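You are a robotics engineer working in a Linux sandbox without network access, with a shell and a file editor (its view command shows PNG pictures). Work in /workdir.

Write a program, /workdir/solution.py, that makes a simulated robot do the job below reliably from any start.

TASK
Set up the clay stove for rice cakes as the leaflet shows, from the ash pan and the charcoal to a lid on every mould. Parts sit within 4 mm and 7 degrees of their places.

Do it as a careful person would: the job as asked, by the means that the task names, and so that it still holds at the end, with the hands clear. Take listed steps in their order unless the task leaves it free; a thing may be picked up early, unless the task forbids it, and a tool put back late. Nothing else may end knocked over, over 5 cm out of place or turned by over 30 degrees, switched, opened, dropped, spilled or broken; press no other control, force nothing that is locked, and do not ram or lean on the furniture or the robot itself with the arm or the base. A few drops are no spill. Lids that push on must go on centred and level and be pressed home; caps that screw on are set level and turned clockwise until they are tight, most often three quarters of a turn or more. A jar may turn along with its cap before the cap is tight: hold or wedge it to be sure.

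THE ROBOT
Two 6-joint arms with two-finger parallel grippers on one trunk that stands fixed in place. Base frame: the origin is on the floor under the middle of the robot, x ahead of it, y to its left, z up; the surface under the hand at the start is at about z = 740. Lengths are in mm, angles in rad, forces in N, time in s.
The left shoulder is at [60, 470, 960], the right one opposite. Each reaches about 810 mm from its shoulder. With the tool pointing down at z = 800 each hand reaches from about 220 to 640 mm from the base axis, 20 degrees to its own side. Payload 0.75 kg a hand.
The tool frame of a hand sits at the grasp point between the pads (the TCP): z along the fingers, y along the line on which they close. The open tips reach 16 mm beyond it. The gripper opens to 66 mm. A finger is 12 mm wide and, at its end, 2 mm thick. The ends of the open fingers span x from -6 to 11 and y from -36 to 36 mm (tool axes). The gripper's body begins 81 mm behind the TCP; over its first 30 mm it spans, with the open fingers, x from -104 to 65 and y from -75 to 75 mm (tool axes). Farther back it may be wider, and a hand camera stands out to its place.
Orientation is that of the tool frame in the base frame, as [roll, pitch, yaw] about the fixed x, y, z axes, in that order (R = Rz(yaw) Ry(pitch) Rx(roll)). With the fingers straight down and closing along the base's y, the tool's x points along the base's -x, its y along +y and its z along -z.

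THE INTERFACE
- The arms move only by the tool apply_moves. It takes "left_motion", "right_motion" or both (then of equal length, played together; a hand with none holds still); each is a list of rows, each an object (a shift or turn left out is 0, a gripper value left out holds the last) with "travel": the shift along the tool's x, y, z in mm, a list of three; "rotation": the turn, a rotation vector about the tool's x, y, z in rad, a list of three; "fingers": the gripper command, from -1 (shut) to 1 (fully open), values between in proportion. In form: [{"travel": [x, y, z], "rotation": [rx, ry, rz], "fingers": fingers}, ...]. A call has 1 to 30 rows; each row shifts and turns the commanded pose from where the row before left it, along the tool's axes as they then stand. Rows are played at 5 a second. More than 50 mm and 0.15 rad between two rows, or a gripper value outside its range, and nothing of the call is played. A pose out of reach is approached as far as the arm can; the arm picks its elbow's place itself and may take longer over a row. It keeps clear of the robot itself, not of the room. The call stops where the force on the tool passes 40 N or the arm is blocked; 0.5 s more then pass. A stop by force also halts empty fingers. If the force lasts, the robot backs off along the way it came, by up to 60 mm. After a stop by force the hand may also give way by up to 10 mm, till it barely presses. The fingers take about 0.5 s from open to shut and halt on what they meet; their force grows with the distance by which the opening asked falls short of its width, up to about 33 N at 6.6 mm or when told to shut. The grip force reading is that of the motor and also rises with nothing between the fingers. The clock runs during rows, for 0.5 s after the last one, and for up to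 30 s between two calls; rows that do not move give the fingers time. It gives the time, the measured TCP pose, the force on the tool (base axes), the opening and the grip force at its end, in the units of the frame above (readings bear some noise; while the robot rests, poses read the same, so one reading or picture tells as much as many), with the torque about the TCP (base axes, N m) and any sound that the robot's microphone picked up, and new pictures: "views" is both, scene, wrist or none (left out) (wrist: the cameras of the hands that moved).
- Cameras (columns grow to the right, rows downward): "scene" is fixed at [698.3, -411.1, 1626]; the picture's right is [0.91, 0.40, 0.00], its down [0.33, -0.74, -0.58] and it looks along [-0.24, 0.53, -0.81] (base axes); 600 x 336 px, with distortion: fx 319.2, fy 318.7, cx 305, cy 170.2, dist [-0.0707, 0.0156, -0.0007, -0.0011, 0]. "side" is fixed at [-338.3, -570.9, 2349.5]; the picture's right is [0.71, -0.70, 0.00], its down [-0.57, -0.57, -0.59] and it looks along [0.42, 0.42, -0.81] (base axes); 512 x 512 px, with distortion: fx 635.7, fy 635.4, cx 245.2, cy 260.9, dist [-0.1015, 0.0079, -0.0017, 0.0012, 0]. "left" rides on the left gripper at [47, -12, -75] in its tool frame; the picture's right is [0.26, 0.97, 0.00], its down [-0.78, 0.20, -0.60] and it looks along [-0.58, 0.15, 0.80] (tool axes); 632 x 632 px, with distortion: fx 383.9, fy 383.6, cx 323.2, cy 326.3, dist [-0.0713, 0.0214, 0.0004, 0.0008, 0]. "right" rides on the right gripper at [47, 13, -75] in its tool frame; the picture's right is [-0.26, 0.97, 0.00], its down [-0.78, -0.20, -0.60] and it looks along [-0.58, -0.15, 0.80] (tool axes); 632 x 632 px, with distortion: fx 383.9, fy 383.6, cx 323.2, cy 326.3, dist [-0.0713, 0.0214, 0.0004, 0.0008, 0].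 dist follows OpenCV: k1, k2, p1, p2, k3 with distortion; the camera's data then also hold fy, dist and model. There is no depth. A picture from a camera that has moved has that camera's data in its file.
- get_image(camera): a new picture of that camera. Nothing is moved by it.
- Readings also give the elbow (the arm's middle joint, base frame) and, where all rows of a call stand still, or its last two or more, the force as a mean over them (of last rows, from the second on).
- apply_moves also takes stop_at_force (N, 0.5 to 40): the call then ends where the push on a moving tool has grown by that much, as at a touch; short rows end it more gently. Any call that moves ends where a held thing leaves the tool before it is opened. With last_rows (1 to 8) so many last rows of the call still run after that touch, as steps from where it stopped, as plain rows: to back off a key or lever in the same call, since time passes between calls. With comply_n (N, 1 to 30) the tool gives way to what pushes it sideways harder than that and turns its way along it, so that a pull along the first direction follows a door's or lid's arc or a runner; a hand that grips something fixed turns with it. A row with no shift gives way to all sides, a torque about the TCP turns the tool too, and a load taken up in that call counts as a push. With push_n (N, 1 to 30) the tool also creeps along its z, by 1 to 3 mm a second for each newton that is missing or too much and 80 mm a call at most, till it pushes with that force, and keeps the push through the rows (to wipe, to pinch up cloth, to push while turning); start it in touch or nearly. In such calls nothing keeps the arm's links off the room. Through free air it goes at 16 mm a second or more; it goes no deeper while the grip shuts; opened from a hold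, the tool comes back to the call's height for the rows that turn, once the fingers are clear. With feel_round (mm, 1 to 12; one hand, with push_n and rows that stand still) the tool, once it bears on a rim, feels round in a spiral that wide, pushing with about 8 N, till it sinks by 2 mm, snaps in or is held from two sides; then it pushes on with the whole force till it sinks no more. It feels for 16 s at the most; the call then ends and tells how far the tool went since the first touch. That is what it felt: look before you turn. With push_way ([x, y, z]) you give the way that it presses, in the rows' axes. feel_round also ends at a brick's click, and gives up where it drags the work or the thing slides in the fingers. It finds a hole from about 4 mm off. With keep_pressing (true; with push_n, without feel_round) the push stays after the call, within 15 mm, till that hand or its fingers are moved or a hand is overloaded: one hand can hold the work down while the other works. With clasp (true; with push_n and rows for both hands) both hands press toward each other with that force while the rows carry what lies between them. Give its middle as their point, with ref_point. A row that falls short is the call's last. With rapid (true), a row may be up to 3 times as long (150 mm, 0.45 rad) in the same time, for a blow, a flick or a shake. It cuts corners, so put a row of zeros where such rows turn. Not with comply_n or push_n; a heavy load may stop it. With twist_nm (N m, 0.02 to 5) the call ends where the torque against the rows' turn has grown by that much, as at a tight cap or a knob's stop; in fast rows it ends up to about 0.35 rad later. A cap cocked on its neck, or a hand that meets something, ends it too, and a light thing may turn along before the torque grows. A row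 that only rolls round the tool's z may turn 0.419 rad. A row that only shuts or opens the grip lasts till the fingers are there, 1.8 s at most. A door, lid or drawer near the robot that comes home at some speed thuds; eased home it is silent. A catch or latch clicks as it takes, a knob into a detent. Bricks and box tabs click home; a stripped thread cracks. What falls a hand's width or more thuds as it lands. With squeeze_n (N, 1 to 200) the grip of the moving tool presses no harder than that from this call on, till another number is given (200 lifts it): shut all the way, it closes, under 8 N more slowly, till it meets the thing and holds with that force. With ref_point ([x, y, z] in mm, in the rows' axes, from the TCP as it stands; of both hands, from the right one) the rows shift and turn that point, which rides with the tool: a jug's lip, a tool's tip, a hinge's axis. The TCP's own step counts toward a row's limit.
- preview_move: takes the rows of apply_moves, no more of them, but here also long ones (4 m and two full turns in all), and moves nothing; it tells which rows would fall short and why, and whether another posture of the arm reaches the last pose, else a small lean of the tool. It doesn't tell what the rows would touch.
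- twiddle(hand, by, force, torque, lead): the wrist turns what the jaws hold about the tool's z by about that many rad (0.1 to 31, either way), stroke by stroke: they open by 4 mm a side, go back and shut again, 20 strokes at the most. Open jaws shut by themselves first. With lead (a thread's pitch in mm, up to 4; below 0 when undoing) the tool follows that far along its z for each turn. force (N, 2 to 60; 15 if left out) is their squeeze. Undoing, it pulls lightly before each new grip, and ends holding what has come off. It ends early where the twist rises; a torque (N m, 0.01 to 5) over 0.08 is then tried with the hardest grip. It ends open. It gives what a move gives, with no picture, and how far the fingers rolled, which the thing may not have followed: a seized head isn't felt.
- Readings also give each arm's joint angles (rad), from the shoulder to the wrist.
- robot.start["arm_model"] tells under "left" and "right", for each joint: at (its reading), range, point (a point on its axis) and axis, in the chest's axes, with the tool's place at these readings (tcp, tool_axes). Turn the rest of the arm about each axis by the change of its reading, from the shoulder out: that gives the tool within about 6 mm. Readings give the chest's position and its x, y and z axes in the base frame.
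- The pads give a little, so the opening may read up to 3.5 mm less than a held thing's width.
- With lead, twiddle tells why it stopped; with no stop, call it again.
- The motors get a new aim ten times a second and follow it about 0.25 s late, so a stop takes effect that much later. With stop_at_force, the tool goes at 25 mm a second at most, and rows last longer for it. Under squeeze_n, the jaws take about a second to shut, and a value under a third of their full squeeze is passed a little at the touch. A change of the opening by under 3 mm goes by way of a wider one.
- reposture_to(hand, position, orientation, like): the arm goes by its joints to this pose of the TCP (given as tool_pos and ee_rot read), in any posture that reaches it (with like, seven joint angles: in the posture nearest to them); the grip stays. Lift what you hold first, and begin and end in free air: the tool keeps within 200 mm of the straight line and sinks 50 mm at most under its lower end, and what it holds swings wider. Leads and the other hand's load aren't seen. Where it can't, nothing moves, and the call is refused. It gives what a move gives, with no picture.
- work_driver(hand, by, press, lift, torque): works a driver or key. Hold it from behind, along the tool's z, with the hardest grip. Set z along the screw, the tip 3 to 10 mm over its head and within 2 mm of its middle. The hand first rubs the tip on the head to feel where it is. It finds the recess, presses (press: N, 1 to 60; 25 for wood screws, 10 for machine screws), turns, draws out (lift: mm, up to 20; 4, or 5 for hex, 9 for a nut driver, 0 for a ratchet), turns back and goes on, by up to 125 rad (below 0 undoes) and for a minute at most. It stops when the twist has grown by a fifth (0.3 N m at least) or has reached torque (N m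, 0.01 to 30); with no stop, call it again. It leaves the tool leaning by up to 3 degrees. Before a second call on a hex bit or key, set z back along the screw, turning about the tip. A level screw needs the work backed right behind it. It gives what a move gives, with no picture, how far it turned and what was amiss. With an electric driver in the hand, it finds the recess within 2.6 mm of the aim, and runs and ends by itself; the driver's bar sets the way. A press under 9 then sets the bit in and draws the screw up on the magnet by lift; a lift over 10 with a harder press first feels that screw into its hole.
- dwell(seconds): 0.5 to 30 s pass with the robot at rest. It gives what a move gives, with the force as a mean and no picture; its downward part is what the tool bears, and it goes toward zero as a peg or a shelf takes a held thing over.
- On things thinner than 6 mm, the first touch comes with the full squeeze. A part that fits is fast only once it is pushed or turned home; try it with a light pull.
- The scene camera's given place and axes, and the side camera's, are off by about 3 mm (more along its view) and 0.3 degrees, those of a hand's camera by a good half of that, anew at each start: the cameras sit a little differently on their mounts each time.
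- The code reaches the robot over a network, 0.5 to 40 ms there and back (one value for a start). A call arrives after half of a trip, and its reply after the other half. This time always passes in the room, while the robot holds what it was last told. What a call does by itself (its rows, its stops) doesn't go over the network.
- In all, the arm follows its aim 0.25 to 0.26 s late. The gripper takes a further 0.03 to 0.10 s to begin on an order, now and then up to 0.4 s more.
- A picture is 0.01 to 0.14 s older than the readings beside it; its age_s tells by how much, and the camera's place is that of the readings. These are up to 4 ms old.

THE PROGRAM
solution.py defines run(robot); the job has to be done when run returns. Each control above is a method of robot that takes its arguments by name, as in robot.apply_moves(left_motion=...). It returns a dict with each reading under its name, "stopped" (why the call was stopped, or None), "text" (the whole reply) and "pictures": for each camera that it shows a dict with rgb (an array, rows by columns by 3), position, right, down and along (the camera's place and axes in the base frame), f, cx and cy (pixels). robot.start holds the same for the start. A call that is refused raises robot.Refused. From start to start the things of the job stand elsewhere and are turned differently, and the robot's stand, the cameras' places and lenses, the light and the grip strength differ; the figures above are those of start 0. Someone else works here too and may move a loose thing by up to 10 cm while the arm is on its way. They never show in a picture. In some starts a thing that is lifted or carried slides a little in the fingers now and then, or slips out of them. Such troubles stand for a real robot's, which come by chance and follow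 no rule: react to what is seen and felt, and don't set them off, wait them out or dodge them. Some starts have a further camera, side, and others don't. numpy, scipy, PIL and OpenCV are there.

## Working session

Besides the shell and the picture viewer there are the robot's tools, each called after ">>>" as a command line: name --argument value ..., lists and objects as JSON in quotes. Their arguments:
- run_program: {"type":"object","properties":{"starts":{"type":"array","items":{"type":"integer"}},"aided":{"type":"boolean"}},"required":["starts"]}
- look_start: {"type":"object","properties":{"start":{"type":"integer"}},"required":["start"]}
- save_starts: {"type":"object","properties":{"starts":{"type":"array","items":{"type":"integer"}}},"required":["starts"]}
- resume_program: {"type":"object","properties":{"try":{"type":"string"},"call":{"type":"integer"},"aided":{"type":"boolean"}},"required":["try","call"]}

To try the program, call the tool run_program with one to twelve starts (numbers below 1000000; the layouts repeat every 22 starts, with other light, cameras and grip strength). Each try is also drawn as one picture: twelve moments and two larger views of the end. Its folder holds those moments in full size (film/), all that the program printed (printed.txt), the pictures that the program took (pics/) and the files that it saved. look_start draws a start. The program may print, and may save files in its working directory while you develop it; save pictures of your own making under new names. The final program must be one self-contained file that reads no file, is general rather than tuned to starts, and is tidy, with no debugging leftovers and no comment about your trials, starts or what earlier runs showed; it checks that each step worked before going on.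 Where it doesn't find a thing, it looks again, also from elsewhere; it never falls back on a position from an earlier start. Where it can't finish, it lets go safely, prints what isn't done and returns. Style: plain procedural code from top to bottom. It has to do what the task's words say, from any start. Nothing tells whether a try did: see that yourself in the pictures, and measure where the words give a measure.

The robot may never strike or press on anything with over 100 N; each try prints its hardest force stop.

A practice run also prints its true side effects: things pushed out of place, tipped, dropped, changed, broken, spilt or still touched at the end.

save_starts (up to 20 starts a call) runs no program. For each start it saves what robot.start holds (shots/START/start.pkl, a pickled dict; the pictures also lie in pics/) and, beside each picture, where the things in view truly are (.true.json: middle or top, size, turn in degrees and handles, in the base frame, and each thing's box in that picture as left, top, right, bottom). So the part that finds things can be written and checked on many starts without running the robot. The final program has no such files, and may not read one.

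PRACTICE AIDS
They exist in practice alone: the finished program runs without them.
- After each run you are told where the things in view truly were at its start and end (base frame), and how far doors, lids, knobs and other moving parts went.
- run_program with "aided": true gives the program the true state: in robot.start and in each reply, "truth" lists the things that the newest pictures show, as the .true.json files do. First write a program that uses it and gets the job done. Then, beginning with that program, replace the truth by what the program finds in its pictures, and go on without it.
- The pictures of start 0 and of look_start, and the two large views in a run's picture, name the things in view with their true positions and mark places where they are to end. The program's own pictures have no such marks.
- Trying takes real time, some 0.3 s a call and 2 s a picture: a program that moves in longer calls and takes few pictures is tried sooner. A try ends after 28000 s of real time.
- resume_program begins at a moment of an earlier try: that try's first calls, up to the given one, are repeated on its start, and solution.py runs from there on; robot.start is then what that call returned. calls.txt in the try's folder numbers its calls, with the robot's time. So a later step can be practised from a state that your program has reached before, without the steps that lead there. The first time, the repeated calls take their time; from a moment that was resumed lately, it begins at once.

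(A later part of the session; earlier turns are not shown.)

```bash
cd /workdir && cat src/p1_motion.py
```

```text
"""Sets up the clay stove: ash pan, charcoal basket, mould plate, seven moulds, seven lids.

Lengths are in mm and angles in rad. Poses are 4 x 4 matrices in the base frame.
The hand cameras find the parts and, while they do, calibrate the arms.
"""
from itertools import islice
from types import SimpleNamespace as Record

import cv2
import numpy as np
from scipy.spatial.transform import Rotation

DEG = np.pi / 180
TABLE = 740.0
UP = np.array([0.0, 0.0, 1.0])
inv = np.linalg.inv
norm = np.linalg.norm


class Trouble(Exception):
    """A step that could not be done."""


# ---------------------------------------------------------------- poses

def rot_x(a):
    c, s = np.cos(a), np.sin(a)
    return np.array([[1, 0, 0], [0, c, -s], [0, s, c]])


def rot_y(a):
    c, s = np.cos(a), np.sin(a)
    return np.array([[c, 0, s], [0, 1, 0], [-s, 0, c]])


def rot_z(a):
    c, s = np.cos(a), np.sin(a)
    return np.array([[c, -s, 0], [s, c, 0], [0, 0, 1]])


def frame(place, axes=None):
    pose = np.eye(4)
    pose[:3, 3] = place
    if axes is not None:
        pose[:3, :3] = axes
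    return pose


def nudge(step):
    """The pose of a shift and a rotation vector."""
    return frame(step[:3], cv2.Rodrigues(np.array(step[3:], float))[0])


def step_of(pose):
    return np.r_[pose[:3, 3], Rotation.from_matrix(pose[:3, :3]).as_rotvec()]


def adjoint(pose):
    """Turns a small step given in this pose's own axes into one in the axes that hold it."""
    axes = pose[:3, :3]
    return np.block([[axes, np.cross(pose[:3, 3], axes.T).T], [np.zeros((3, 3)), axes]])


def carried(pose, points):
    return np.asarray(points, float) @ pose[:3, :3].T + pose[:3, 3]


def shifted(pose, by):
    return frame(by) @ pose


def spun(pose, point, angle):
    """The pose, turned about the vertical through a point."""
    return frame(point, rot_z(angle)) @ frame(-point) @ pose


def wrap(angle, period=2 * np.pi):
    return (angle + period / 2) % period - period / 2


def way(angle):
    return np.array([np.cos(angle), np.sin(angle), 0.0])


def bearing(vector):
    return np.arctan2(vector[1], vector[0])


def lean_of(pose):
    return np.arccos(np.clip(pose[2, 2], -1, 1))


def hand_axes(heading, tilt):
    """Fingers down, camera looking toward the heading, finger tips swung that way by the tilt."""
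    return rot_z(heading) @ rot_y(-tilt) @ np.diag([-1.0, 1.0, -1.0])


# ---------------------------------------------------------------- arm model

SHOULDERS = {'left': np.array([60.0, 470.0, 960.0]), 'right': np.array([60.0, -470.0, 960.0])}
JOINT_SIGNS = {'left': np.array([-1, 1, 1, -1, 1, -1]), 'right': np.ones(6)}
JOINT_LOW = np.array([-2.9, -1.7, 0.42, -2.4, 0.16, -2.88])
JOINT_HIGH = np.array([2.9, 1.218, 3.0, 2.4, 2.15, 2.88])
UPPER_ARM, CRANK, FOREARM, HAND = np.hypot(60, 300), np.arctan2(60, 300), 300.0, 199.7
TOOL_AXES = np.array([[0.0, 0, 1], [0, 1, 0], [-1, 0, 0]])
WRIST_REACH = 602.0

# Spread of an arm's unknown errors: joint zeros, joint scales, sag per N m, sag per N m of
# the load, shoulder place and lean, link lengths, tool place and lean, and a local rest.
ERROR_SPREAD = np.r_[np.array([1, 1, 1.2, 2.5, 2.5, 2.5]) * DEG, np.full(6, 0.004),
                     np.array([0.1, 0.15, 0.6, 0.6]) * DEG, np.array([0.15, 0.2, 0.8, 0.8]) * DEG,
                     [10, 10, 10, 0.3 * DEG, 0.3 * DEG], [3, 3], [2, 2, 2, 0.3 * DEG, 0.3 * DEG],
                     np.full(3, 0.6), np.full(3, 0.12 * DEG)]
ERRORS = len(ERROR_SPREAD)


def links(q, longer=(0.0, 0.0)):
    """Joint axes, elbow, wrist and tool pose, from the shoulder."""
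    waist = rot_z(q[0])
    upper = waist @ rot_y(q[1] + CRANK)
    elbow = upper[:, 2] * (UPPER_ARM + longer[0])
    fore = waist @ rot_y(q[1] + q[2] - np.pi / 2)
    wrist = elbow + fore[:, 0] * (FOREARM + longer[1])
    hand = fore @ rot_x(q[3]) @ rot_y(q[4])
    axes = np.array([UP, waist[:, 1], waist[:, 1], fore[:, 0], hand[:, 1], hand[:, 0]])
    return axes, elbow, wrist, frame(wrist + hand[:, 0] * HAND, hand @ rot_x(q[5]) @ TOOL_AXES)


def ideal_pose(arm, q):
    return shifted(links(q)[3], arm.shoulder)


def ideal_joints(arm, pose):
    wrist = pose[:3, 3] - pose[:3, 2] * HAND - arm.shoulder
    span = np.clip(norm(wrist), 50, UPPER_ARM + FOREARM - 0.1)
    waist = bearing(wrist)
    rise = np.arccos((UPPER_ARM ** 2 + span ** 2 - FOREARM ** 2) / (2 * UPPER_ARM * span))
    shoulder = np.arctan2(np.hypot(wrist[0], wrist[1]), wrist[2]) - rise - CRANK
    elbow = np.arccos((span ** 2 - UPPER_ARM ** 2 - FOREARM ** 2) / (2 * UPPER_ARM * FOREARM)) + CRANK
    m = (rot_z(waist) @ rot_y(shoulder + elbow - np.pi / 2)).T @ pose[:3, :3] @ TOOL_AXES.T
    return np.array([waist, shoulder, elbow, np.arctan2(m[1, 0], -m[2, 0]),
                     np.arccos(np.clip(m[0, 0], -1, 1)), np.arctan2(m[0, 1], m[0, 2])])


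def torques(arm, q):
    """Joint torques (N m) from the arm's own weight and from its load."""
    axes, elbow, wrist, tool = links(q)
    pivots = np.array([np.zeros(3), np.zeros(3), elbow, wrist, wrist, wrist])

    def of(mass, place, joints):
        lever = (place - pivots) / 1000
        return 9.81 * mass * (axes[:, 1] * lever[:, 0] - axes[:, 0] * lever[:, 1]) * (np.arange(6) < joints)

    own = of(0.8, 0.7 * elbow, 2) + of(0.7, 0.45 * elbow + 0.55 * wrist, 3) + of(0.75, carried(tool, [-8, 0, -110]), 6)
    load = of(arm.held.mass, carried(tool, arm.grasp[:3, 3]), 6) if arm.held else np.zeros(6)
    return own, load


def true_pose(arm, q, errors=None, weight=None):
    """Where the tool truly is at these joint readings, by the calibration so far."""
    e = arm.errors if errors is None else errors
    own, load = weight or torques(arm, q)
    bent = q + e[:6] + e[6:12] * (q - [0, 0.3, 1.7, 0, 1.2, 0])
    bent[1:5] += e[12:16] * (own - [0, 6, 2.7, 0, 0, 0])[1:5] + e[16:20] * load[1:5]
    base = nudge(np.r_[arm.shoulder + e[20:23], e[23:25], 0])
    return base @ links(bent, e[25:27])[3] @ nudge(np.r_[e[27:32], 0] + e[32:])


def joints_for(arm, pose, rounds=3):
    """Joint readings that put the tool truly at this pose."""
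    aim = pose
    for _ in range(rounds):
        q = ideal_joints(arm, aim)
        aim = ideal_pose(arm, q) @ inv(true_pose(arm, q)) @ pose
    return ideal_joints(arm, aim)


def joint_room(q):
    return min((q - JOINT_LOW).min(), (JOINT_HIGH - q).min())


def within_reach(arm, pose):
    """The pose, drawn toward the shoulder as far as the arm's length demands."""
    wrist = pose[:3, 3] - pose[:3, 2] * HAND - arm.shoulder
    beyond = norm(wrist[:2]) - np.sqrt(max((WRIST_REACH - 8) ** 2 - wrist[2] ** 2, 1e4))
    return shifted(pose, -max(beyond, 0) * way(bearing(wrist)))


def tool(arm):
    return true_pose(arm, arm.q)


# ---------------------------------------------------------------- moving

# A joint comes to rest short of its command by: a constant, friction, sag, friction that
# grows with the weight, and sag from the load. These are first guesses; the arm learns its own.
LAG_GUESS = DEG * np.array([[0, 0.2, 0, 0, 0], [0, 0.2, -0.1, 0.16, -0.9], [0, 0.25, 0, 0.08, -0.9],
                            [0, 0.25, 0, 0, -1.5], [0, 0.4, 0, 0, -1.5], [0, 0.3, 0, 0, 0]])
LAG_SPREAD = DEG * np.array([0.4, 0.15, 0.08, 0.04, 0.5])
STICKING = 0.12 * DEG


def new_arm(name):
    return Record(name=name, shoulder=SHOULDERS[name], errors=np.zeros(ERRORS), held=None, grasp=None,
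                  lag=LAG_GUESS.copy(), lag_doubt=np.tile(np.diag(LAG_SPREAD ** 2), (6, 1, 1)),
                  going=np.zeros(6), adrift=True, white=np.full(3, 170.0), mount=None, mount_known=False,
                  looked_from=np.eye(4), view=None, parked=False, failed_at=[], daring=0.0, leaflet=np.array([700.0, 400.0]))


def note(job, reply):
    job.reply = reply
    for arm in job.arms:
        arm.q = np.delete(reply[arm.name + '_joint angles'], 2) * JOINT_SIGNS[arm.name]
        arm.opening = reply[arm.name + '_opening']


def read_pose(job, arm):
    turn = Rotation.from_euler('xyz', job.reply[arm.name + '_ee_rot'])
    return frame(job.reply[arm.name + '_tool_pos'], turn.as_matrix())


def lag_terms(arm, q, going):
    own, load = torques(arm, q)
    return np.c_[np.ones(6), going, own, going * np.abs(own), load]


def learn_lag(arm, driven):
    terms = lag_terms(arm, arm.q, arm.going)
    for j in np.flatnonzero(driven):
        doubt = arm.lag_doubt[j] + np.diag([0.06 * DEG, 0.04 * DEG, 0, 0, 0]) ** 2
        gain = doubt @ terms[j] / (terms[j] @ doubt @ terms[j] + (0.1 * DEG) ** 2)
        arm.lag[j] += gain * np.clip(arm.command[j] - arm.q[j] - terms[j] @ arm.lag[j], -DEG, DEG)
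        arm.lag_doubt[j] = doubt - np.outer(gain, terms[j] @ doubt)


def resting_command(arm):
    """The command under which the arm stays where it is and presses on nothing."""
    q = np.clip(arm.q, JOINT_LOW, JOINT_HIGH)
    return q + (lag_terms(arm, q, np.zeros(6)) * arm.lag).sum(1)


def anchor(job, arm):
    """Makes the arm's command known again by sending it to where it is. For free air only."""
    command = resting_command(arm)
    pose = ideal_pose(arm, command)
    try:
        note(job, job.robot.reposture_to(hand=arm.name, position=pose[:3, 3].tolist(),
                                         orientation=Rotation.from_matrix(pose[:3, :3]).as_euler('xyz').tolist(),
                                         like=np.insert(command * JOINT_SIGNS[arm.name], 2, 0).tolist()))
    except job.robot.Refused:
        return
    arm.command, arm.adrift = command, False


def send(job, arm, rows, views='none'):
    """Plays rows. Returns False where an arm was stopped or fell short, which changes its command."""
    note(job, job.robot.apply_moves(**{arm.name + '_motion': rows}, views=views))
    halted = job.reply['stopped'] or 'out of reach' in job.reply['text']
    for each in job.arms:
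        if halted and (each is arm or each.name in str(job.reply['stopped'])):
            each.command, each.adrift = ideal_joints(each, read_pose(job, each)), True
    return not halted


def play(job, arm, commands, opening=None, picture=False):
    """Plays joint commands as rows. Tells whether all of them were played."""
    poses, rows = [ideal_pose(arm, q) for q in [arm.command] + commands], []
    for start, end in zip(poses, poses[1:]):
        whole = step_of(inv(start) @ end)
        count = int(max(norm(whole[:3]) / 47, norm(whole[3:]) / 0.142)) + 1
        travel, turn = whole[:3] / count, whole[3:] / count
        rows += [{'travel': Rotation.from_rotvec(-i * turn).apply(travel).tolist(), 'rotation': turn.tolist()} for i in range(count)]
    arm.command = commands[-1]
    rows += [{}] * picture
    if opening is not None:
        rows[0]['fingers'] = opening / 33 - 1
    return all(send(job, arm, rows[i:i + 30], 'wrist' if picture and i + 30 >= len(rows) else 'none') for i in range(0, len(rows), 30))


def follow(job, arm, poses, touching=False, **options):
    """Leads the tool through true poses, commanding each joint beyond its friction."""
    expected, command, commands = arm.q.copy(), arm.command.copy(), []
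    driven = np.zeros(6, bool)
    for pose in poses:
        q = joints_for(arm, pose)
        moves = np.abs(q - expected) > STICKING
        arm.going = np.where(moves, np.sign(q - expected), arm.going)
        expected = np.where(moves, q, expected)
        command = np.where(moves, q + (lag_terms(arm, q, arm.going) * arm.lag).sum(1), command)
        commands.append(command)
        driven |= moves
    arm.parked = False
    done = play(job, arm, commands, **options)
    if done and not touching and not arm.adrift:
        learn_lag(arm, driven)
    return done


def eased(count):
    """Shares of a way that start and end gently."""
    pace = np.minimum(1, 0.45 * np.minimum(np.arange(count) + 1, count - np.arange(count)))
    return np.cumsum(pace) / pace.sum()


def line(start, end, pace=20.0):
    turn = step_of(inv(start) @ end)[3:]
    shift = end[:3, 3] - start[:3, 3]
    count = int(max(norm(shift) / pace, norm(turn) / 0.09) + 0.6) + 1
    return [shifted(start @ nudge(np.r_[0, 0, 0, turn * t]), shift * t) for t in eased(count)]


def swing(arm, start, end, pace=42.0):
    """A way round the shoulder on which height, tilt and wrist roll change evenly."""
    def numbers(pose):
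        wrist = pose[:3, 3] - pose[:3, 2] * HAND - arm.shoulder
        own = rot_z(-bearing(wrist)) @ pose[:3, :3]
        lean = np.cross(-UP, own[:, 2])
        lean *= np.arccos(np.clip(-own[2, 2], -1, 1)) / max(norm(lean), 1e-9)
        upright = nudge(np.r_[0, 0, 0, -lean])[:3, :3] @ own
        return np.r_[bearing(wrist), norm(wrist[:2]), pose[2, 3], lean[:2], bearing(-upright[:, 0])]

    def pose_at(n):
        axes = rot_z(n[0]) @ nudge([0, 0, 0, n[3], n[4], 0])[:3, :3] @ hand_axes(n[5], 0)
        place = arm.shoulder + n[1] * way(n[0]) + axes[:, 2] * HAND
        return frame([place[0], place[1], n[2]], axes)

    a, b = numbers(start), numbers(end)
    gap = b - a
    length = norm([gap[0] * max(a[1], b[1]), gap[1], gap[2]]) + HAND * norm(gap[3:5])
    count = int(max(length / pace, norm([gap[0] + gap[5], gap[3], gap[4]]) / 0.13) + 1.5) + 1
    return [pose_at(a + gap * t) for t in eased(count)]


def miss(arm, pose):
    return tool(arm)[:3, 3] - pose[:3, 3]


def grip(job, arm, opening):
    """Sets the fingers to an opening and gives them time."""
    send(job, arm, [{'fingers': opening / 33 - 1}])
```

```bash
cd /workdir && cat src/p2_vision.py | sed -n 1,330p
```

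```text
# ---------------------------------------------------------------- shapes

# Picture layers in which edges are sought: redness, paleness and blackness.
CLAY, LIGHT, BLACK = range(3)
FAR, ALL, NEAR = -1, 0, 1


def arc(layer, radius, height, inside=1, side=ALL, centre=(0, 0), count=48):
    """Edge points on a circle, as rows of place, direction, facing and layer.

    The layer is higher to the left of the direction. A point shows where it faces the camera.
    """
    out = np.array([way(a) for a in (np.arange(count) + 0.5) * 2 * np.pi / count])
    facing = out * side if side else np.tile(UP, (count, 1))
    return np.c_[radius * out + [*centre, height], inside * np.cross(UP, out), facing, np.full(count, layer)]


def bar(layer, start, end, count, facing=UP):
    places = np.linspace(start, end, count)
    direction = (places[-1] - places[0]) / norm(places[-1] - places[0])
    return np.c_[places, np.tile([*direction, *facing, layer], (count, 1))]


def both_sides(edge, axis):
    flip = np.where(np.arange(3) == axis, -1, 1)
    return np.r_[edge, edge * np.r_[flip, -flip, flip, 1]]


def clear_of_lugs(edge):
    return edge[np.abs(edge[:, 1]) > 21]


def hole_arcs(layer, radius, height, side):
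    return np.vstack([arc(layer, radius, height, -1, side, hole[:2], 20) for hole in HOLES])


def outline(*edges):
    """Edges in one table, with their number in a last column."""
    return np.vstack([np.c_[edge, np.full(len(edge), i)] for i, edge in enumerate(edges)])


def block(xs, ys, zs):
    return np.array([(x, y, z) for x in xs for y in ys for z in zs], float)


def drum(x, y, radius, heights):
    return np.array([radius * way(a) + [x, y, z] for z in heights for a in np.arange(24) * np.pi / 12])


# Each part is described from the middle of its underside. The stove's opening faces -y, its
# notches and the plate's lugs lie on x, and the pan's handle points along -y.
HOLES = [np.zeros(3)] + [67.8 * way((30 + 60 * i) * DEG) for i in range(6)]
NOTCHES = both_sides(both_sides(bar(CLAY, (116, 18, 120.6), (124, 18, 120.6), 5), 0), 1)
JAMBS = both_sides(bar(CLAY, (36.5, -105.4, 33), (36.5, -105.4, 11), 14, (0, -1, 0)), 0)
LINTEL = arc(CLAY, 111, 34.5, 1, NEAR, count=144)[101:115]
PAN_ENDS = [bar(LIGHT, (-28, 74.2, 20.8), (28, 74.2, 20.8), 12), bar(LIGHT, (30, -37.9, 31.5), (-30, -37.9, 31.5), 12),
            both_sides(bar(CLAY, (6.8, -73, 23), (6.8, -48, 23), 7, (-1, 0, 0)), 0),
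            both_sides(bar(CLAY, (6.3, -73, 9), (6.3, -48, 9), 7, (1, 0, 0)), 0),
            bar(CLAY, (-4, -77.4, 10.5), (4, -77.4, 10.5), 5, (0, -1, 0))]
BASKET_TOP = [arc(LIGHT, 52.7, 32, -1), arc(LIGHT, 8.6, 56.5, count=16)]
EDGES = {
    'stove': outline(clear_of_lugs(arc(CLAY, 126.7, 119.4, 1, FAR, count=120)),
                     clear_of_lugs(arc(CLAY, 114.6, 120.8, -1, NEAR, count=96)),
                     clear_of_lugs(arc(CLAY, 114.1, 111.9, -1, FAR, count=96)),
                     arc(CLAY, 122.5, 82.5, -1, NEAR, count=72), arc(CLAY, 124.8, 95.2, 1, NEAR, count=72),
                     arc(CLAY, 108.6, 0, 1, NEAR), NOTCHES, JAMBS, LINTEL),
    'pan': outline(both_sides(bar(LIGHT, (32, 70, 23), (32, -30, 23), 18), 0), *PAN_ENDS),
    'basket': outline(arc(BLACK, 53.6, 0, 1, NEAR), arc(LIGHT, 54.8, 32.2, 1, NEAR), *BASKET_TOP),
    'plate': outline(clear_of_lugs(arc(CLAY, 111.7, 10.6, 1, FAR, count=64)),
                     clear_of_lugs(arc(CLAY, 111.5, 0.4, 1, NEAR, count=64)),
                     hole_arcs(CLAY, 24.2, 10.6, NEAR), hole_arcs(CLAY, 24.4, 0.9, FAR),
                     both_sides(both_sides(bar(CLAY, (125, 14.8, 10.7), (114, 14.8, 10.7), 5, (0, -1, 0)), 0), 1),
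                     both_sides(both_sides(bar(CLAY, (125, 14.3, 0.5), (114, 14.3, 0.5), 5, (0, 1, 0)), 0), 1)),
    'mould': outline(arc(CLAY, 24.4, 22.5, -1, NEAR), arc(CLAY, 28.7, 22, 1, FAR), arc(CLAY, 28.3, 13.5, 1, NEAR)),
    'lid': outline(arc(CLAY, 28.9, 8.6, 1, FAR), arc(CLAY, 28.9, 6, 1, NEAR)),
}
EDGES_AT_STOVE = {
    'pan': outline(both_sides(bar(CLAY, (35.1, 74, 23.6), (35.1, 20, 23.6), 14), 0),
                   bar(CLAY, (-30, 77, 22.3), (30, 77, 22.3), 14),
                   both_sides(bar(CLAY, (41.6, -38, 30), (41.6, -38, 8), 7, (0, -1, 0)), 0), *PAN_ENDS),
    'basket': outline(arc(LIGHT, 54.8, 32.2), *BASKET_TOP),
    'plate': outline(hole_arcs(LIGHT, 24.15, 10.9, NEAR), hole_arcs(LIGHT, 24.35, 11, FAR)),
    'lid': outline(arc(LIGHT, 28.9, 9)),
}

# Upright rings that fill each part: middle x and y, inner and outer radius, bottom and top.
SOLIDS = {
    'stove': [(0, 0, 0, 107, 0, 8), (0, 0, 0, 109.5, 8, 45), (0, 0, 88, 114, 45, 62), (0, 0, 96, 120, 62, 82),
              (0, 0, 101, 123, 82, 110), (0, 0, 115, 125.5, 110, 118)],
    'pan': [(0, 45, 0, 46, 0, 23), (0, -8, 0, 48, 0, 30), (0, -60, 0, 16, 0, 23)],
    'basket': [(0, 0, 0, 55, 0, 32), (0, 0, 0, 9, 32, 56)],
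    'plate': [(0, 0, 0, 111.5, 0, 10.5), (113, 0, 0, 17, 0, 10.5), (-113, 0, 0, 17, 0, 10.5)],
    'mould': [(0, 0, 0, 28, 12.5, 22.5), (0, 0, 0, 21, 0, 12.5)],
    'lid': [(0, 0, 0, 29, 6, 9), (0, 0, 0, 21, 0, 13), (0, 0, 0, 9, 13, 34)],
    'all lids': [(0, 0, 0, 96, 118, 140), (0, 0, 0, 76, 140, 161)],
}

# Convex pieces that cover each part.
HULLS = {kind: [drum(x, y, outer, heights) for x, y, _, outer, *heights in SOLIDS[kind]] for kind in SOLIDS}
HULLS['pan'] = [block((-35, 0, 35), (-10, 20, 50, 77), (0, 22)), block((-42, -20, 20, 42), (-39, -36), (0, 32)),
                block((-35, 35), (-36, -10), (23,)), block((-6, 6), (-78, -60, -39), (8, 23))]
RADIUS = {'stove': 126.5, 'pan': 80.0, 'basket': 55.0, 'plate': 127.0, 'mould': 28.0, 'lid': 29.0}
MASS = {'stove': 0.0, 'pan': 0.15, 'basket': 0.2, 'plate': 0.6, 'mould': 0.03, 'lid': 0.03}
COUNT = {'stove': 1, 'plate': 1, 'basket': 1, 'pan': 1, 'mould': 7, 'lid': 7}

# The middle of the pads' working ends, in the tool's frame.
PAD = np.array([3.0, 0.0, 11.0])


def finger_edges(opening):
    half = opening / 2
    return outline(both_sides(bar(BLACK, (-3.2, half + 0.4, 10.9), (-18.5, half + 4.6, -31.3), 14), 1),
                   both_sides(bar(BLACK, (13.1, half + 11.8, -8.7), (8.5, half + 3.6, 12.5), 12), 1),
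                   both_sides(bar(BLACK, (5.0, half, 15.6), (0.8, half, 15.6), 6), 1))


def finger_corners(opening, side):
    corners = np.array([(-2, -0.3, 16), (8.3, -0.3, 16), (8.3, 2.7, 16), (14, 13, -10), (-11, 2.2, -10),
                        (-23, 5.4, -43), (-29, 7, -58), (25, 5, -43), (23, 26, -40), (-40, 45, -55), (-45, 90, -62)])
    return (corners + [0, opening / 2, 0]) * [1, side, 1]


def solids_of(things):
    rings = [np.r_[carried(place(thing), [x, y, low])[:2], inner, outer, place(thing)[2, 3] + [low, high]]
             for thing in things for x, y, inner, outer, low, high in SOLIDS[thing.kind]]
    return np.array(rings).reshape(-1, 6)


def hidden_by(rings, points, eye):
    """Which points the rings hide from the eye."""
    run = (eye - points)[:, None]
    rise = np.copysign(np.maximum(np.abs(run[..., 2]), 1), run[..., 2])
    low, high = np.sort([(rings[:, i] - points[:, 2:]) / rise for i in (4, 5)], 0)
    low, high = np.maximum(low, np.minimum(1.5 / np.abs(rise), 0.04)), np.minimum(high, 1)
    start, run = points[:, None, :2] - rings[:, :2], run[..., :2]
    closest = np.clip(-(start * run).sum(2) / ((run * run).sum(2) + 1e-9), low, high)
    near, first, last = (norm(start + run * share[..., None], axis=2) for share in (closest, low, high))
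    return ((high > low) & (near < rings[:, 3] + 0.7) & (np.maximum(first, last) > rings[:, 2])).any(1)


# ---------------------------------------------------------------- pictures

def project(view, points):
    lens = view.lens
    depth = np.maximum(points[..., 2], 1)
    x, y = points[..., 0] / depth, points[..., 1] / depth
    k1, k2, p1, p2 = lens['dist'][:4]
    r2 = np.minimum(x * x + y * y, 3)
    gain = 1 + k1 * r2 + k2 * r2 * r2
    return np.stack([lens['f'] * (x * gain + 2 * p1 * x * y + p2 * (r2 + 2 * x * x)) + lens['cx'],
                     lens['fy'] * (y * gain + p1 * (r2 + 2 * y * y) + 2 * p2 * x * y) + lens['cy']], -1)


def sample(image, pixels):
    pixels = pixels.astype(np.float32)
    return cv2.remap(image, pixels[..., 0], pixels[..., 1], cv2.INTER_LINEAR)


def shadow(view, points):
    """The pixels that a convex thing covers, given its points in the camera's frame."""
    hull = cv2.convexHull(np.clip(project(view, points), -3000, 3000).astype(np.int32))
    return cv2.fillConvexPoly(np.zeros_like(view.free), hull, 1)


def blank_out(view, pixels):
    view.free &= 1 - cv2.dilate(pixels, cv2.getStructuringElement(cv2.MORPH_ELLIPSE, (9, 9)))


def take_view(job, arm):
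    """The hand camera's last picture, white balanced and split into layers."""
    picture = job.reply['pictures'][arm.name]
    rgb = cv2.GaussianBlur(picture['rgb'].astype(np.float32), (0, 0), 0.7)
    pixels = rgb[:len(rgb) * 2 // 3:4, ::4].reshape(-1, 3)
    plain = pixels[(pixels.min(1) > 80) & (pixels.max(1) < 1.6 * pixels.min(1))]
    if len(plain) > 0.1 * len(pixels):
        arm.white = np.median(plain, 0)
    rgb *= 170 / arm.white
    red = rgb[..., 0]
    view = Record(arm=arm, lens=picture, rgb=rgb, layers=np.dstack([red - rgb[..., 2], rgb[..., 1:].mean(2), -np.minimum(red, 110)]))
    view.slopes = [cv2.GaussianBlur(cv2.Sobel(view.layers, -1, 1 - i, i, scale=1 / 8), (0, 0), 1.2) for i in (0, 1)]
    view.free = np.pad(np.ones((red.shape[0] - 10, red.shape[1] - 10), np.uint8), 5)
    if arm.mount is None:
        axes = Rotation.from_matrix(np.array([picture['right'], picture['down'], picture['along']]).T)
        arm.mount = inv(read_pose(job, arm)) @ frame(picture['position'], axes.as_matrix())
    if not arm.mount_known and arm.opening > 60:
        found = fit(view, finger_edges(arm.opening), inv(arm.mount), np.diag([1.5] * 3 + [0.2 * DEG] * 3) ** 2, 3.5)
        if found.support > 0.8:
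            arm.mount, arm.mount_known = inv(found.pose), True
    for side in (-1, 1):
        blank_out(view, shadow(view, carried(inv(arm.mount), finger_corners(arm.opening, side))))
    return view


def colours_at(view, points):
    """How much of each colour the picture has at a grid of points in the camera's frame."""
    pixels = project(view, points)
    red, green, blue = np.moveaxis(sample(view.rgb, pixels), 2, 0)
    clay = np.clip(((red - blue) / (red + 15) - 0.25) / 0.2, 0, 1)
    return {'clay': clay, 'bright': clay * np.clip((red - blue - 65) / 40, 0, 1),
            'tan': clay * np.clip((green - 42) / 20, 0, 1), 'black': np.clip((65 - red) / 20, 0, 1) * (1 - clay),
            'steel': np.clip((blue - red) / (red + 15) / 0.05, 0, 1),
            'free': (sample(view.free, pixels) * (points[..., 2] > 20)).astype(np.float32)}


def camera(arm):
    return tool(arm) @ arm.mount


def in_sight(view, edges, pose):
    """Which edge points face the camera and fall on the free part of the picture."""
    toward = inv(pose)[:3, 3] - edges[:, :3]
    points = carried(pose, edges[:, :3])
    facing = (toward * edges[:, 6:9]).sum(1) > 0
    return facing & (points[:, 2] > 20) & (sample(view.free, project(view, points)[None])[0] > 0)


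def edge_marks(view, edges, pose):
    """Pixels of the edge points, their uphill normals, and how a step of the part moves them."""
    points = carried(pose, edges[:, :3])
    pixels = project(view, points)
    moves = np.stack([(project(view, points + 0.1 * axis) - pixels) / 0.1 for axis in pose[:3, :3].T], 1)
    along = (moves * edges[:, 3:6, None]).sum(1)
    normals = along[:, ::-1] * [1, -1] / (norm(along, axis=1)[:, None] + 1e-9)
    pull = (moves * normals[:, None]).sum(2)
    return pixels, normals, np.c_[pull, np.cross(edges[:, :3], pull)]


def pick_layer(values, edges):
    return values[np.arange(len(edges)), ..., edges[:, 9].astype(int)]


def seek_edges(view, edges, pixels, normals, reach):
    """Distance along each normal to the best edge, and how steep that edge is."""
    steps = np.arange(-np.ceil(reach) - 2, np.ceil(reach) + 3)
    profile = pick_layer(sample(view.layers, pixels[:, None] + steps[:, None] * normals[:, None]), edges)
    slope = (profile[:, 2:] - profile[:, :-2]) / 2
    before, here, after = slope[:, :-2], slope[:, 1:-1], slope[:, 2:]
    peaks = np.where((here >= before) & (here > after), here, 0)
    best = np.arange(len(edges)), (np.sqrt(np.maximum(peaks, 0)) * np.exp(-(steps[2:-2] / reach) ** 2)).argmax(1)
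    fine = (before - after)[best] / np.minimum(2 * (before - 2 * here + after)[best], -1e-6)
    return steps[2:-2][best[1]] + np.clip(fine, -1, 1), peaks[best]


def best_shift(view, edges, pixels, normals, reach):
    """The shift in the picture that lays the edge points on the most edges."""
    steps = np.linspace(-reach, reach, 2 * int(min(reach / 1.5, 14)) + 1)
    shifts = np.stack(np.meshgrid(steps, steps), -1).reshape(-1, 2)
    moved = pixels[:, None] + shifts
    slope = sum(pick_layer(sample(view.slopes[i], moved), edges) * normals[:, i:i + 1] for i in (0, 1))
    return shifts[(np.tanh(slope / 8).mean(0) - 0.08 * (norm(shifts, axis=1) / reach) ** 2).argmax()]


def fit(view, edges, guess, doubt, slack):
    """Fits edges to the picture, from a pose in the camera's frame that may be some mm off.

    Gives the pose, the step that leads there from the guess, the doubt that is left, and the
    share of the edge points that lie on an edge of the picture.
    """
    groups = np.eye(int(edges[:, 10].max()) + 1)[edges[:, 10].astype(int)]
    pixels, normals, pulls = edge_marks(view, edges, guess)
    scale = view.lens['f'] / np.median(carried(guess, edges[:, :3])[:, 2])
    reach = np.clip(slack * scale, 3, 45)
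    offsets = normals @ best_shift(view, edges, pixels, normals, reach)
    prior = np.zeros((6 + groups.shape[1],) * 2)
    prior[:6, :6] = inv(doubt)
    prior[6:, 6:] = np.eye(groups.shape[1]) / (0.3 ** 2 + (0.2 * scale) ** 2)
    step = np.linalg.solve(pulls.T @ pulls / 4 + prior[:6, :6], pulls.T @ offsets / 4)
    close = max(1.2, 0.45 * scale)
    for share in (0.6, 0.4, 0.25, 0.15, 0, 0):
        width = max(reach * share, 2.2 * close)
        pixels, normals, pulls = edge_marks(view, edges, guess @ nudge(step))
        offsets, steepness = seek_edges(view, edges, pixels, normals, width)
        terms, wanted, rest = np.c_[pulls, groups], offsets + pulls @ step, offsets
        for _ in range(3):
            weights = np.clip((steepness - 1.5) / 4, 0, 1) / (1 + (rest / (0.4 * width)) ** 2) ** 2 / (0.25 * width) ** 2
            knowledge = terms.T * weights @ terms + prior
            solution = np.linalg.solve(knowledge, terms.T * weights @ wanted)
            rest = wanted - terms @ solution
        step = solution[:6]
    on_edge = (steepness > 2.5) & (np.abs(wanted - pulls @ step) < 1.5 * close) & (np.abs(rest) < close)
    return Record(pose=guess @ nudge(step), step=step, doubt=inv(knowledge)[:6, :6], support=on_edge.mean(),
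                  surprise=step @ prior[:6, :6] @ step, edges=edges, on_edge=on_edge)


# ---------------------------------------------------------------- the map

# One Kalman filter holds the errors of both arms and six numbers for each part at rest.
# A part that has been put into the stove has its pose relative to the stove.
ON_TABLE = np.array([1, 1, 0.2, 0.15 * DEG, 0.15 * DEG, 1])
IN_HAND = np.array([1.5, 0.7, 1.5, 1.5 * DEG, 3 * DEG, 1.5 * DEG])
ENOUGH_SUPPORT = {'stove': 0.55, 'pan': 0.6, 'basket': 0.5, 'plate': 0.6, 'mould': 0.62, 'lid': 0.62}


def place(thing):
    return place(thing.base) @ thing.pose if thing.base else thing.pose


def spot(thing):
    return place(thing)[:3, 3]


def parts(job, kind):
    return [thing for thing in job.things if thing.kind == kind]


def slots(job, thing):
    return 2 * ERRORS + 6 * [other is thing for other in job.things].index(True) + np.arange(6)


def arm_slots(job, arm):
    return ERRORS * (arm is job.arms[1]) + np.arange(ERRORS)


def remember(job, kind, pose, spread, base=None, sightings=0):
    thing = Record(kind=kind, mass=MASS[kind], pose=pose, base=base, sightings=sightings, misses=0, seen=None,
                   seated=False, covered=False)
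    job.things.append(thing)
    job.doubt = np.pad(job.doubt, (0, 6))
    job.doubt[-6:, -6:] = np.diag(np.square(spread))
    return thing


def forget(job, thing):
    gone = slots(job, thing)
    job.doubt = np.delete(np.delete(job.doubt, gone, 0), gone, 1)
    job.things = [other for other in job.things if other is not thing]
```

```bash
cd /workdir && cat src/p2_vision.py | sed -n 331,620p
```

```text
def loosen(job, thing, shift, turn):
    own = slots(job, thing)[[0, 1, 5]]
    job.doubt[own, own] += np.square([shift, shift, turn])


def let_calibration_age(job, arm):
    """The local part of the calibration fades with the way gone since the last look."""
    gone = step_of(inv(arm.looked_from) @ tool(arm))
    keep = np.exp(-0.05 - norm(gone[:3]) / 200 - norm(gone[3:]))
    local = arm_slots(job, arm)[-6:]
    arm.errors[-6:] *= keep
    job.doubt[local] *= keep
    job.doubt[:, local] *= keep
    job.doubt[local, local] += (1 - keep ** 2) * ERROR_SPREAD[-6:] ** 2
    arm.looked_from = tool(arm)


def error_effects(arm):
    """How each calibration number moves the tool, in its own axes."""
    weight, back = torques(arm, arm.q), inv(tool(arm))
    changes = np.diag(0.01 * ERROR_SPREAD)
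    return np.array([step_of(back @ true_pose(arm, arm.q, arm.errors + change, weight)) for change in changes]).T / changes.sum(0)


def edges_at(job, kind, pose):
    """The edges that a part shows at this pose, against the table or against the stove."""
    for stove in parts(job, 'stove') if kind in EDGES_AT_STOVE else ():
        x, y, z = carried(inv(stove.pose), pose[:3, 3])
        if z > 3 and (np.hypot(x, y) < 130 or (kind == 'pan' and abs(x) < 12 and -225 < y < 0)):
            return EDGES_AT_STOVE[kind]
    return EDGES[kind]


def visible_edges(job, view, thing, pose):
    """The part's edge points that the view should show, and the share that they make up."""
    eye, edges = camera(view.arm), edges_at(job, thing.kind, pose)
    facing = ((carried(inv(pose), eye[:3, 3]) - edges[:, :3]) * edges[:, 6:9]).sum(1) > 0
    edges = edges[in_sight(view, edges, inv(eye) @ pose)]
    if len(edges):
        others = [other for other in job.things if other.sightings and (other is not thing or thing.kind == 'stove')]
        edges = edges[~hidden_by(solids_of(others), carried(pose, edges[:, :3]), eye[:3, 3])]
    return edges, len(edges) / max(facing.sum(), 1)


def mistaken(view, thing, pose):
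    """Whether what fits as a lid on the stove has a mould's dark hollow in place of a pale dome."""
    colours = colours_at(view, carried(pose, drum(0, 0, 13, [7]))[None])
    return thing.kind == 'lid' and thing.base and ((colours['tan'] - 0.7) * colours['free']).sum() < 1


def sight(job, view, thing, slack=None):
    """Fits a known part in the view and lets the filter learn from it.

    Gives True if it is there, False if it is not, and None if the view cannot tell.
    """
    if thing.kind == 'stove' and thing.sightings and job.doubt.diagonal()[slots(job, thing)[5]] > (3 * DEG) ** 2:
        turned = turned_to_fit(view, 'stove', thing.pose, 30)
        if turned is None:
            return None
        thing.pose = turned
    arm, pose = view.arm, place(thing)
    edges, share = visible_edges(job, view, thing, pose)
    guess = inv(camera(arm)) @ pose
    if len(edges) < 16 or norm(guess[:3, 3]) > 520 + 1.5 * RADIUS[thing.kind]:
        return None
    effect = np.zeros((6, len(job.doubt)))
    effect[:, slots(job, thing)] = np.eye(6)
    if thing.base:
        effect[:, slots(job, thing.base)] = adjoint(inv(thing.pose))
    effect[:, arm_slots(job, arm)] = -adjoint(inv(pose) @ tool(arm)) @ view.effects
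    doubt = effect @ job.doubt @ effect.T + np.diag([0.25, 0.25, 0.3] + [0.3 / RADIUS[thing.kind]] * 3) ** 2
    slack = slack or 1.5 + 2.5 * np.sqrt(np.linalg.eigvalsh(doubt[:3, :3]).max())
    glimpse = share < 0.25
    if glimpse and (slack > 13 or not thing.sightings):
        return None
    found = fit(view, edges, guess, doubt, slack)
    if found.support < ENOUGH_SUPPORT[thing.kind] + 0.12 * glimpse or found.surprise > 30 or mistaken(view, thing, found.pose):
        return False if share > 0.55 else None
    gain = job.doubt @ effect.T @ inv(doubt)
    change = gain @ found.step
    job.doubt -= gain @ (doubt - found.doubt - np.diag(0.03 * found.step) ** 2) @ gain.T
    job.doubt = (job.doubt + job.doubt.T) / 2
    for each in job.arms:
        each.errors += change[arm_slots(job, each)]
    for other, step in zip(job.things, change[2 * ERRORS:].reshape(-1, 6)):
        other.pose = other.pose @ nudge(step)
    thing.sightings, thing.misses, thing.seen, thing.found = thing.sightings + 1, 0, view, found
    if thing.seated:
        thing.base.misses = 0
    return True


def sight_known(job, view):
    """Sights every known part, the large and near ones first, and marks those that are gone."""
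    eye = camera(view.arm)[:3, 3]
    for thing in sorted(job.things, key=lambda other: norm(spot(other) - eye) / RADIUS[other.kind]):
        if not thing.covered and sight(job, view, thing) is False and not thing.seated:
            kept = job.doubt.copy()
            loosen(job, thing, 8, 5 * DEG)
            if not sight(job, view, thing):
                job.doubt = kept
                thing.misses += 1


# ---------------------------------------------------------------- finding parts

CELL = 3.2

# How high above the table each part sits in the stove.
LEVEL = {'basket': 43.8, 'plate': 111.9, 'mould': 110.1, 'lid': 127.0}
PAN_HOME = frame([0, -75.5, 7.7])
PAN_NOSE = np.array([0.0, 77.0, 0.0])


def band(inner, outer):
    return lambda x, y: (np.hypot(x, y) >= inner) & (np.hypot(x, y) < outer)


def box(half, near, far):
    return lambda x, y: (np.abs(x) < half) & (y > near) & (y < far)


def hole_patches(x, y):
    return np.any([np.hypot(x - hole[0], y - hole[1]) < 17 for hole in HOLES], 0)


# Seen from above at a height, over a range of turns, a part shows these colours in these patches.
LOOKS = {
    'stove': (120, [0], [('bright', 1, band(113, 125)), ('bright', -0.7, band(85, 106)), ('clay', -0.3, band(132, 144))]),
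    'plate': (8, range(0, 60, 10), [('clay', 1, band(94, 106)), ('clay', -0.6, hole_patches), ('clay', -0.6, band(118, 128))]),
    'basket': (26, [0], [('black', 1, band(0, 50)), ('black', -1, band(64, 76))]),
    'pan': (17, range(0, 360, 10), [('steel', 0.6, box(30, -34, 72)), ('clay', 0.7, box(5, -73, -46)),
                                    ('clay', -0.7, lambda x, y: box(24, -88, -30)(x, y) & ~box(11, -82, -38)(x, y)),
                                    ('steel', -0.5, lambda x, y: box(58, -40, 98)(x, y) & ~box(46, -40, 86)(x, y))]),
    'mould': (19, [0], [('clay', 1, band(0, 25)), ('tan', -1, band(0, 19)), ('clay', -1, band(34, 41))]),
    'lid': (10, [0], [('tan', 1, band(0, 25)), ('clay', -1, band(34, 41))]),
}


def candidates(view, kind):
    """Poses on the table at which the view has the colours of that kind of part, the likeliest first."""
    height, turns, patches = LOOKS[kind]
    eye = camera(view.arm)
    grid = np.dstack(np.meshgrid(np.arange(90, 900, CELL), eye[1, 3] + np.arange(-520, 520, CELL), [TABLE + height]))
    colours = colours_at(view, carried(inv(eye), grid))
    size = int((RADIUS[kind] + 24) / CELL)
    xs, ys = np.meshgrid(*[np.arange(-size, size + 1) * CELL] * 2)
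    scores = np.zeros((len(turns),) + grid.shape[:2], np.float32)
    for score, turn in zip(scores, np.array(turns) * DEG):
        for colour, weight, inside in patches:
            mask = inside(xs * np.cos(turn) + ys * np.sin(turn), ys * np.cos(turn) - xs * np.sin(turn))
            kernel = (mask / mask.sum()).astype(np.float32)
            shown = cv2.filter2D(colours['free'], -1, kernel, borderType=cv2.BORDER_CONSTANT)
            total = cv2.filter2D(colours[colour] * colours['free'], -1, kernel, borderType=cv2.BORDER_CONSTANT)
            score += np.where(shown > 0.55, weight * total / np.maximum(shown, 0.55), -1)
    best = scores.max(0)
    peaks = np.argwhere((best == cv2.dilate(best, np.ones((size, size)))) & (best > 0.42))
    peaks = sorted(map(tuple, peaks), key=lambda peak: -best[peak])[:3 * COUNT[kind]]
    return [frame([*grid[peak][:2], TABLE], rot_z(turns[scores[:, peak[0], peak[1]].argmax()] * DEG)) for peak in peaks]


def match(view, edges, pose):
    """How well these edges lie on the picture's, from 0 to 1."""
    shown = edges[in_sight(view, edges, pose)]
    if len(shown) < len(edges) / 4:
        return 0
    offsets, steepness = seek_edges(view, shown, *edge_marks(view, shown, pose)[:2], 2.5)
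    return (np.tanh(steepness / 8) * np.exp(-(offsets / 2.5) ** 2)).sum() / max(len(shown), len(edges) / 2)


def turned_to_fit(view, kind, pose, degrees):
    """The pose of the stove or the plate, turned by up to so many degrees to fit its notches or lugs. None if they do not show."""
    guess, edges = inv(camera(view.arm)) @ pose, EDGES[kind]
    rims = edges[(edges[:, 10] < 2) & in_sight(view, edges, guess)]
    if len(rims) < 25:
        return None
    centred = fit(view, rims, guess, np.diag([15, 15, 15, 0.07, 0.07, 1e-3]) ** 2, 14).pose
    keys = NOTCHES if kind == 'stove' else edges[edges[:, 10] >= 2]
    score, turn = max((match(view, keys, centred @ frame(0, rot_z(a))), a) for a in np.arange(-degrees, degrees, 0.75) * DEG)
    return pose @ frame(0, rot_z(turn)) if score > 0.3 else None


def leaflet_gap(arm, points):
    """How far the points are from the leaflet, which leans back behind the stove and to the left of it."""
    x, y, z = points.T
    return np.maximum(arm.leaflet[0] + 0.3 * (z - TABLE) - x, arm.leaflet[1] - y).min()


def guesses(job, view, kind):
    """Where a lacking part may be: pose, base, spread and slack.

    The leaflet's drawings do not count. The pan may stick in the doorway, and a part that was dropped may lie on the stove.
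    """
    stove = next((thing for thing in parts(job, 'stove') if thing.seen is view and kind == job.kind), None)
    if stove and kind == 'pan':
        seen_from = inv(camera(view.arm)) @ stove.pose
        depths = [shifted(PAN_HOME, [0, -out, 0]) for out in range(0, 112, 2)]
        yield max(depths, key=lambda pose: match(view, EDGES_AT_STOVE[kind], seen_from @ pose)), stove, [1.5, 4, 2, 0.04, 0.02, 0.02], 5
    for pose in candidates(view, kind):
        points = carried(pose, [(0, 0, 0), PAN_NOSE] if kind == 'pan' else [(0, 0, 0)])
        near = [other for other in job.things
                if norm((points - spot(other))[:, :2], axis=1).min() < 0.7 * max(RADIUS[other.kind], RADIUS[kind])]
        if leaflet_gap(view.arm, pose[None, :3, 3]) > 0 and all(other.misses or (kind == 'stove' and other.base) for other in near):
            pose = turned_to_fit(view, kind, pose, 90) if kind in ('stove', 'plate') else pose
            if pose is not None:
                yield pose, None, ON_TABLE * [150, 150, 1, 1, 1, 0.2], 5 + 0.06 * RADIUS[kind]
    for point in block(*[np.arange(-96, 97, 32)] * 2, [LEVEL[kind]]) if stove and kind in LEVEL else ():
        to_eye = camera(view.arm)[:3, 3] - carried(stove.pose, point)
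        if norm(point[:2]) + RADIUS[kind] < 140 and to_eye[2] > 0.6 * norm(to_eye):
            yield frame(point), stove, [20, 20, 6, 0.12, 0.12, 0.1], 18


def discover(job, view, kind):
    """Adds the parts of a kind that the view shows and the map lacks."""
    for pose, base, spread, slack in guesses(job, view, kind):
        known = [other for other in parts(job, kind) if not other.misses]
        if kind not in lacking(job):
            return
        thing = remember(job, kind, pose, spread, base)
        if not sight(job, view, thing, slack) or any(norm(spot(other) - spot(thing)) < RADIUS[kind] for other in known):
            forget(job, thing)
            continue
        old = min((other for other in parts(job, kind) if other.misses), key=lambda other: norm(spot(other) - spot(thing)), default=None)
        if old:
            if kind == 'stove' and thing.pose[:3, 0] @ old.pose[:3, 0] < 0:
                turn_half_round(job, thing)
            for other in job.things:
                other.base = thing if other.base is old else other.base
            forget(job, old)


def turn_half_round(job, thing):
    own, half = slots(job, thing), frame(0, rot_z(np.pi))
    thing.pose = thing.pose @ half
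    job.doubt[own] = adjoint(half) @ job.doubt[own]
    job.doubt[:, own] = job.doubt[:, own] @ adjoint(half).T


def lacking(job):
    """The kinds of which the map has fewer parts than the job."""
    known = [thing.kind for thing in job.things + [arm.held for arm in job.arms] if thing and not thing.misses]
    return [kind for kind in COUNT if known.count(kind) < COUNT[kind]]


def sight_held(job, view):
    """Fits the held part, which may have slid or swung in the fingers, and blanks it out of the view."""
    arm, kind = view.arm, view.arm.held.kind
    edges, fits = edges_at(job, kind, tool(arm) @ arm.grasp), []
    into_part = adjoint(inv(arm.grasp) @ frame(PAD))
    for give, swung in [(1, 0)] + [(2.5, angle * DEG) for angle in (0, 5, -5, 10, -10, 16, -16, 24, -24)]:
        guess = inv(arm.mount) @ frame(PAD, rot_y(swung)) @ frame(-PAD) @ arm.grasp
        shown = edges[in_sight(view, edges, guess)]
        if len(shown) > 12 and not any(found.support > 0.85 for _, found in fits):
            found = fit(view, shown, guess, into_part @ np.diag(IN_HAND * give) ** 2 @ into_part.T, 3.0 * give)
            if found.support > ENOUGH_SUPPORT[kind] and found.surprise < 30:
                fits.append((found.support - 0.04 * give - 0.3 * abs(swung), found))
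    arm.held.seen = view if fits else None
    if fits:
        arm.held.found = max(fits, key=lambda option: option[0])[1]
        arm.grasp = arm.mount @ arm.held.found.pose
    pose = inv(arm.mount) @ arm.grasp
    covered = np.max([shadow(view, carried(pose, hull)) for hull in HULLS[kind]], 0)
    for x, y, _ in HOLES if kind == 'plate' else ():
        covered &= 1 - np.min([shadow(view, carried(pose, drum(x, y, 24, [z]))) for z in (0, 10.5)], 0)
    blank_out(view, covered)


def look(job, arm, seek=False):
    """Works the hand camera's last picture into the map."""
    let_calibration_age(job, arm)
    view = arm.view = take_view(job, arm)
    view.effects = error_effects(arm)
    if arm.held:
        sight_held(job, view)
    sight_known(job, view)
    for kind in lacking(job):
        if seek or any(thing.misses for thing in parts(job, kind)):
            discover(job, view, kind)
    return view
```

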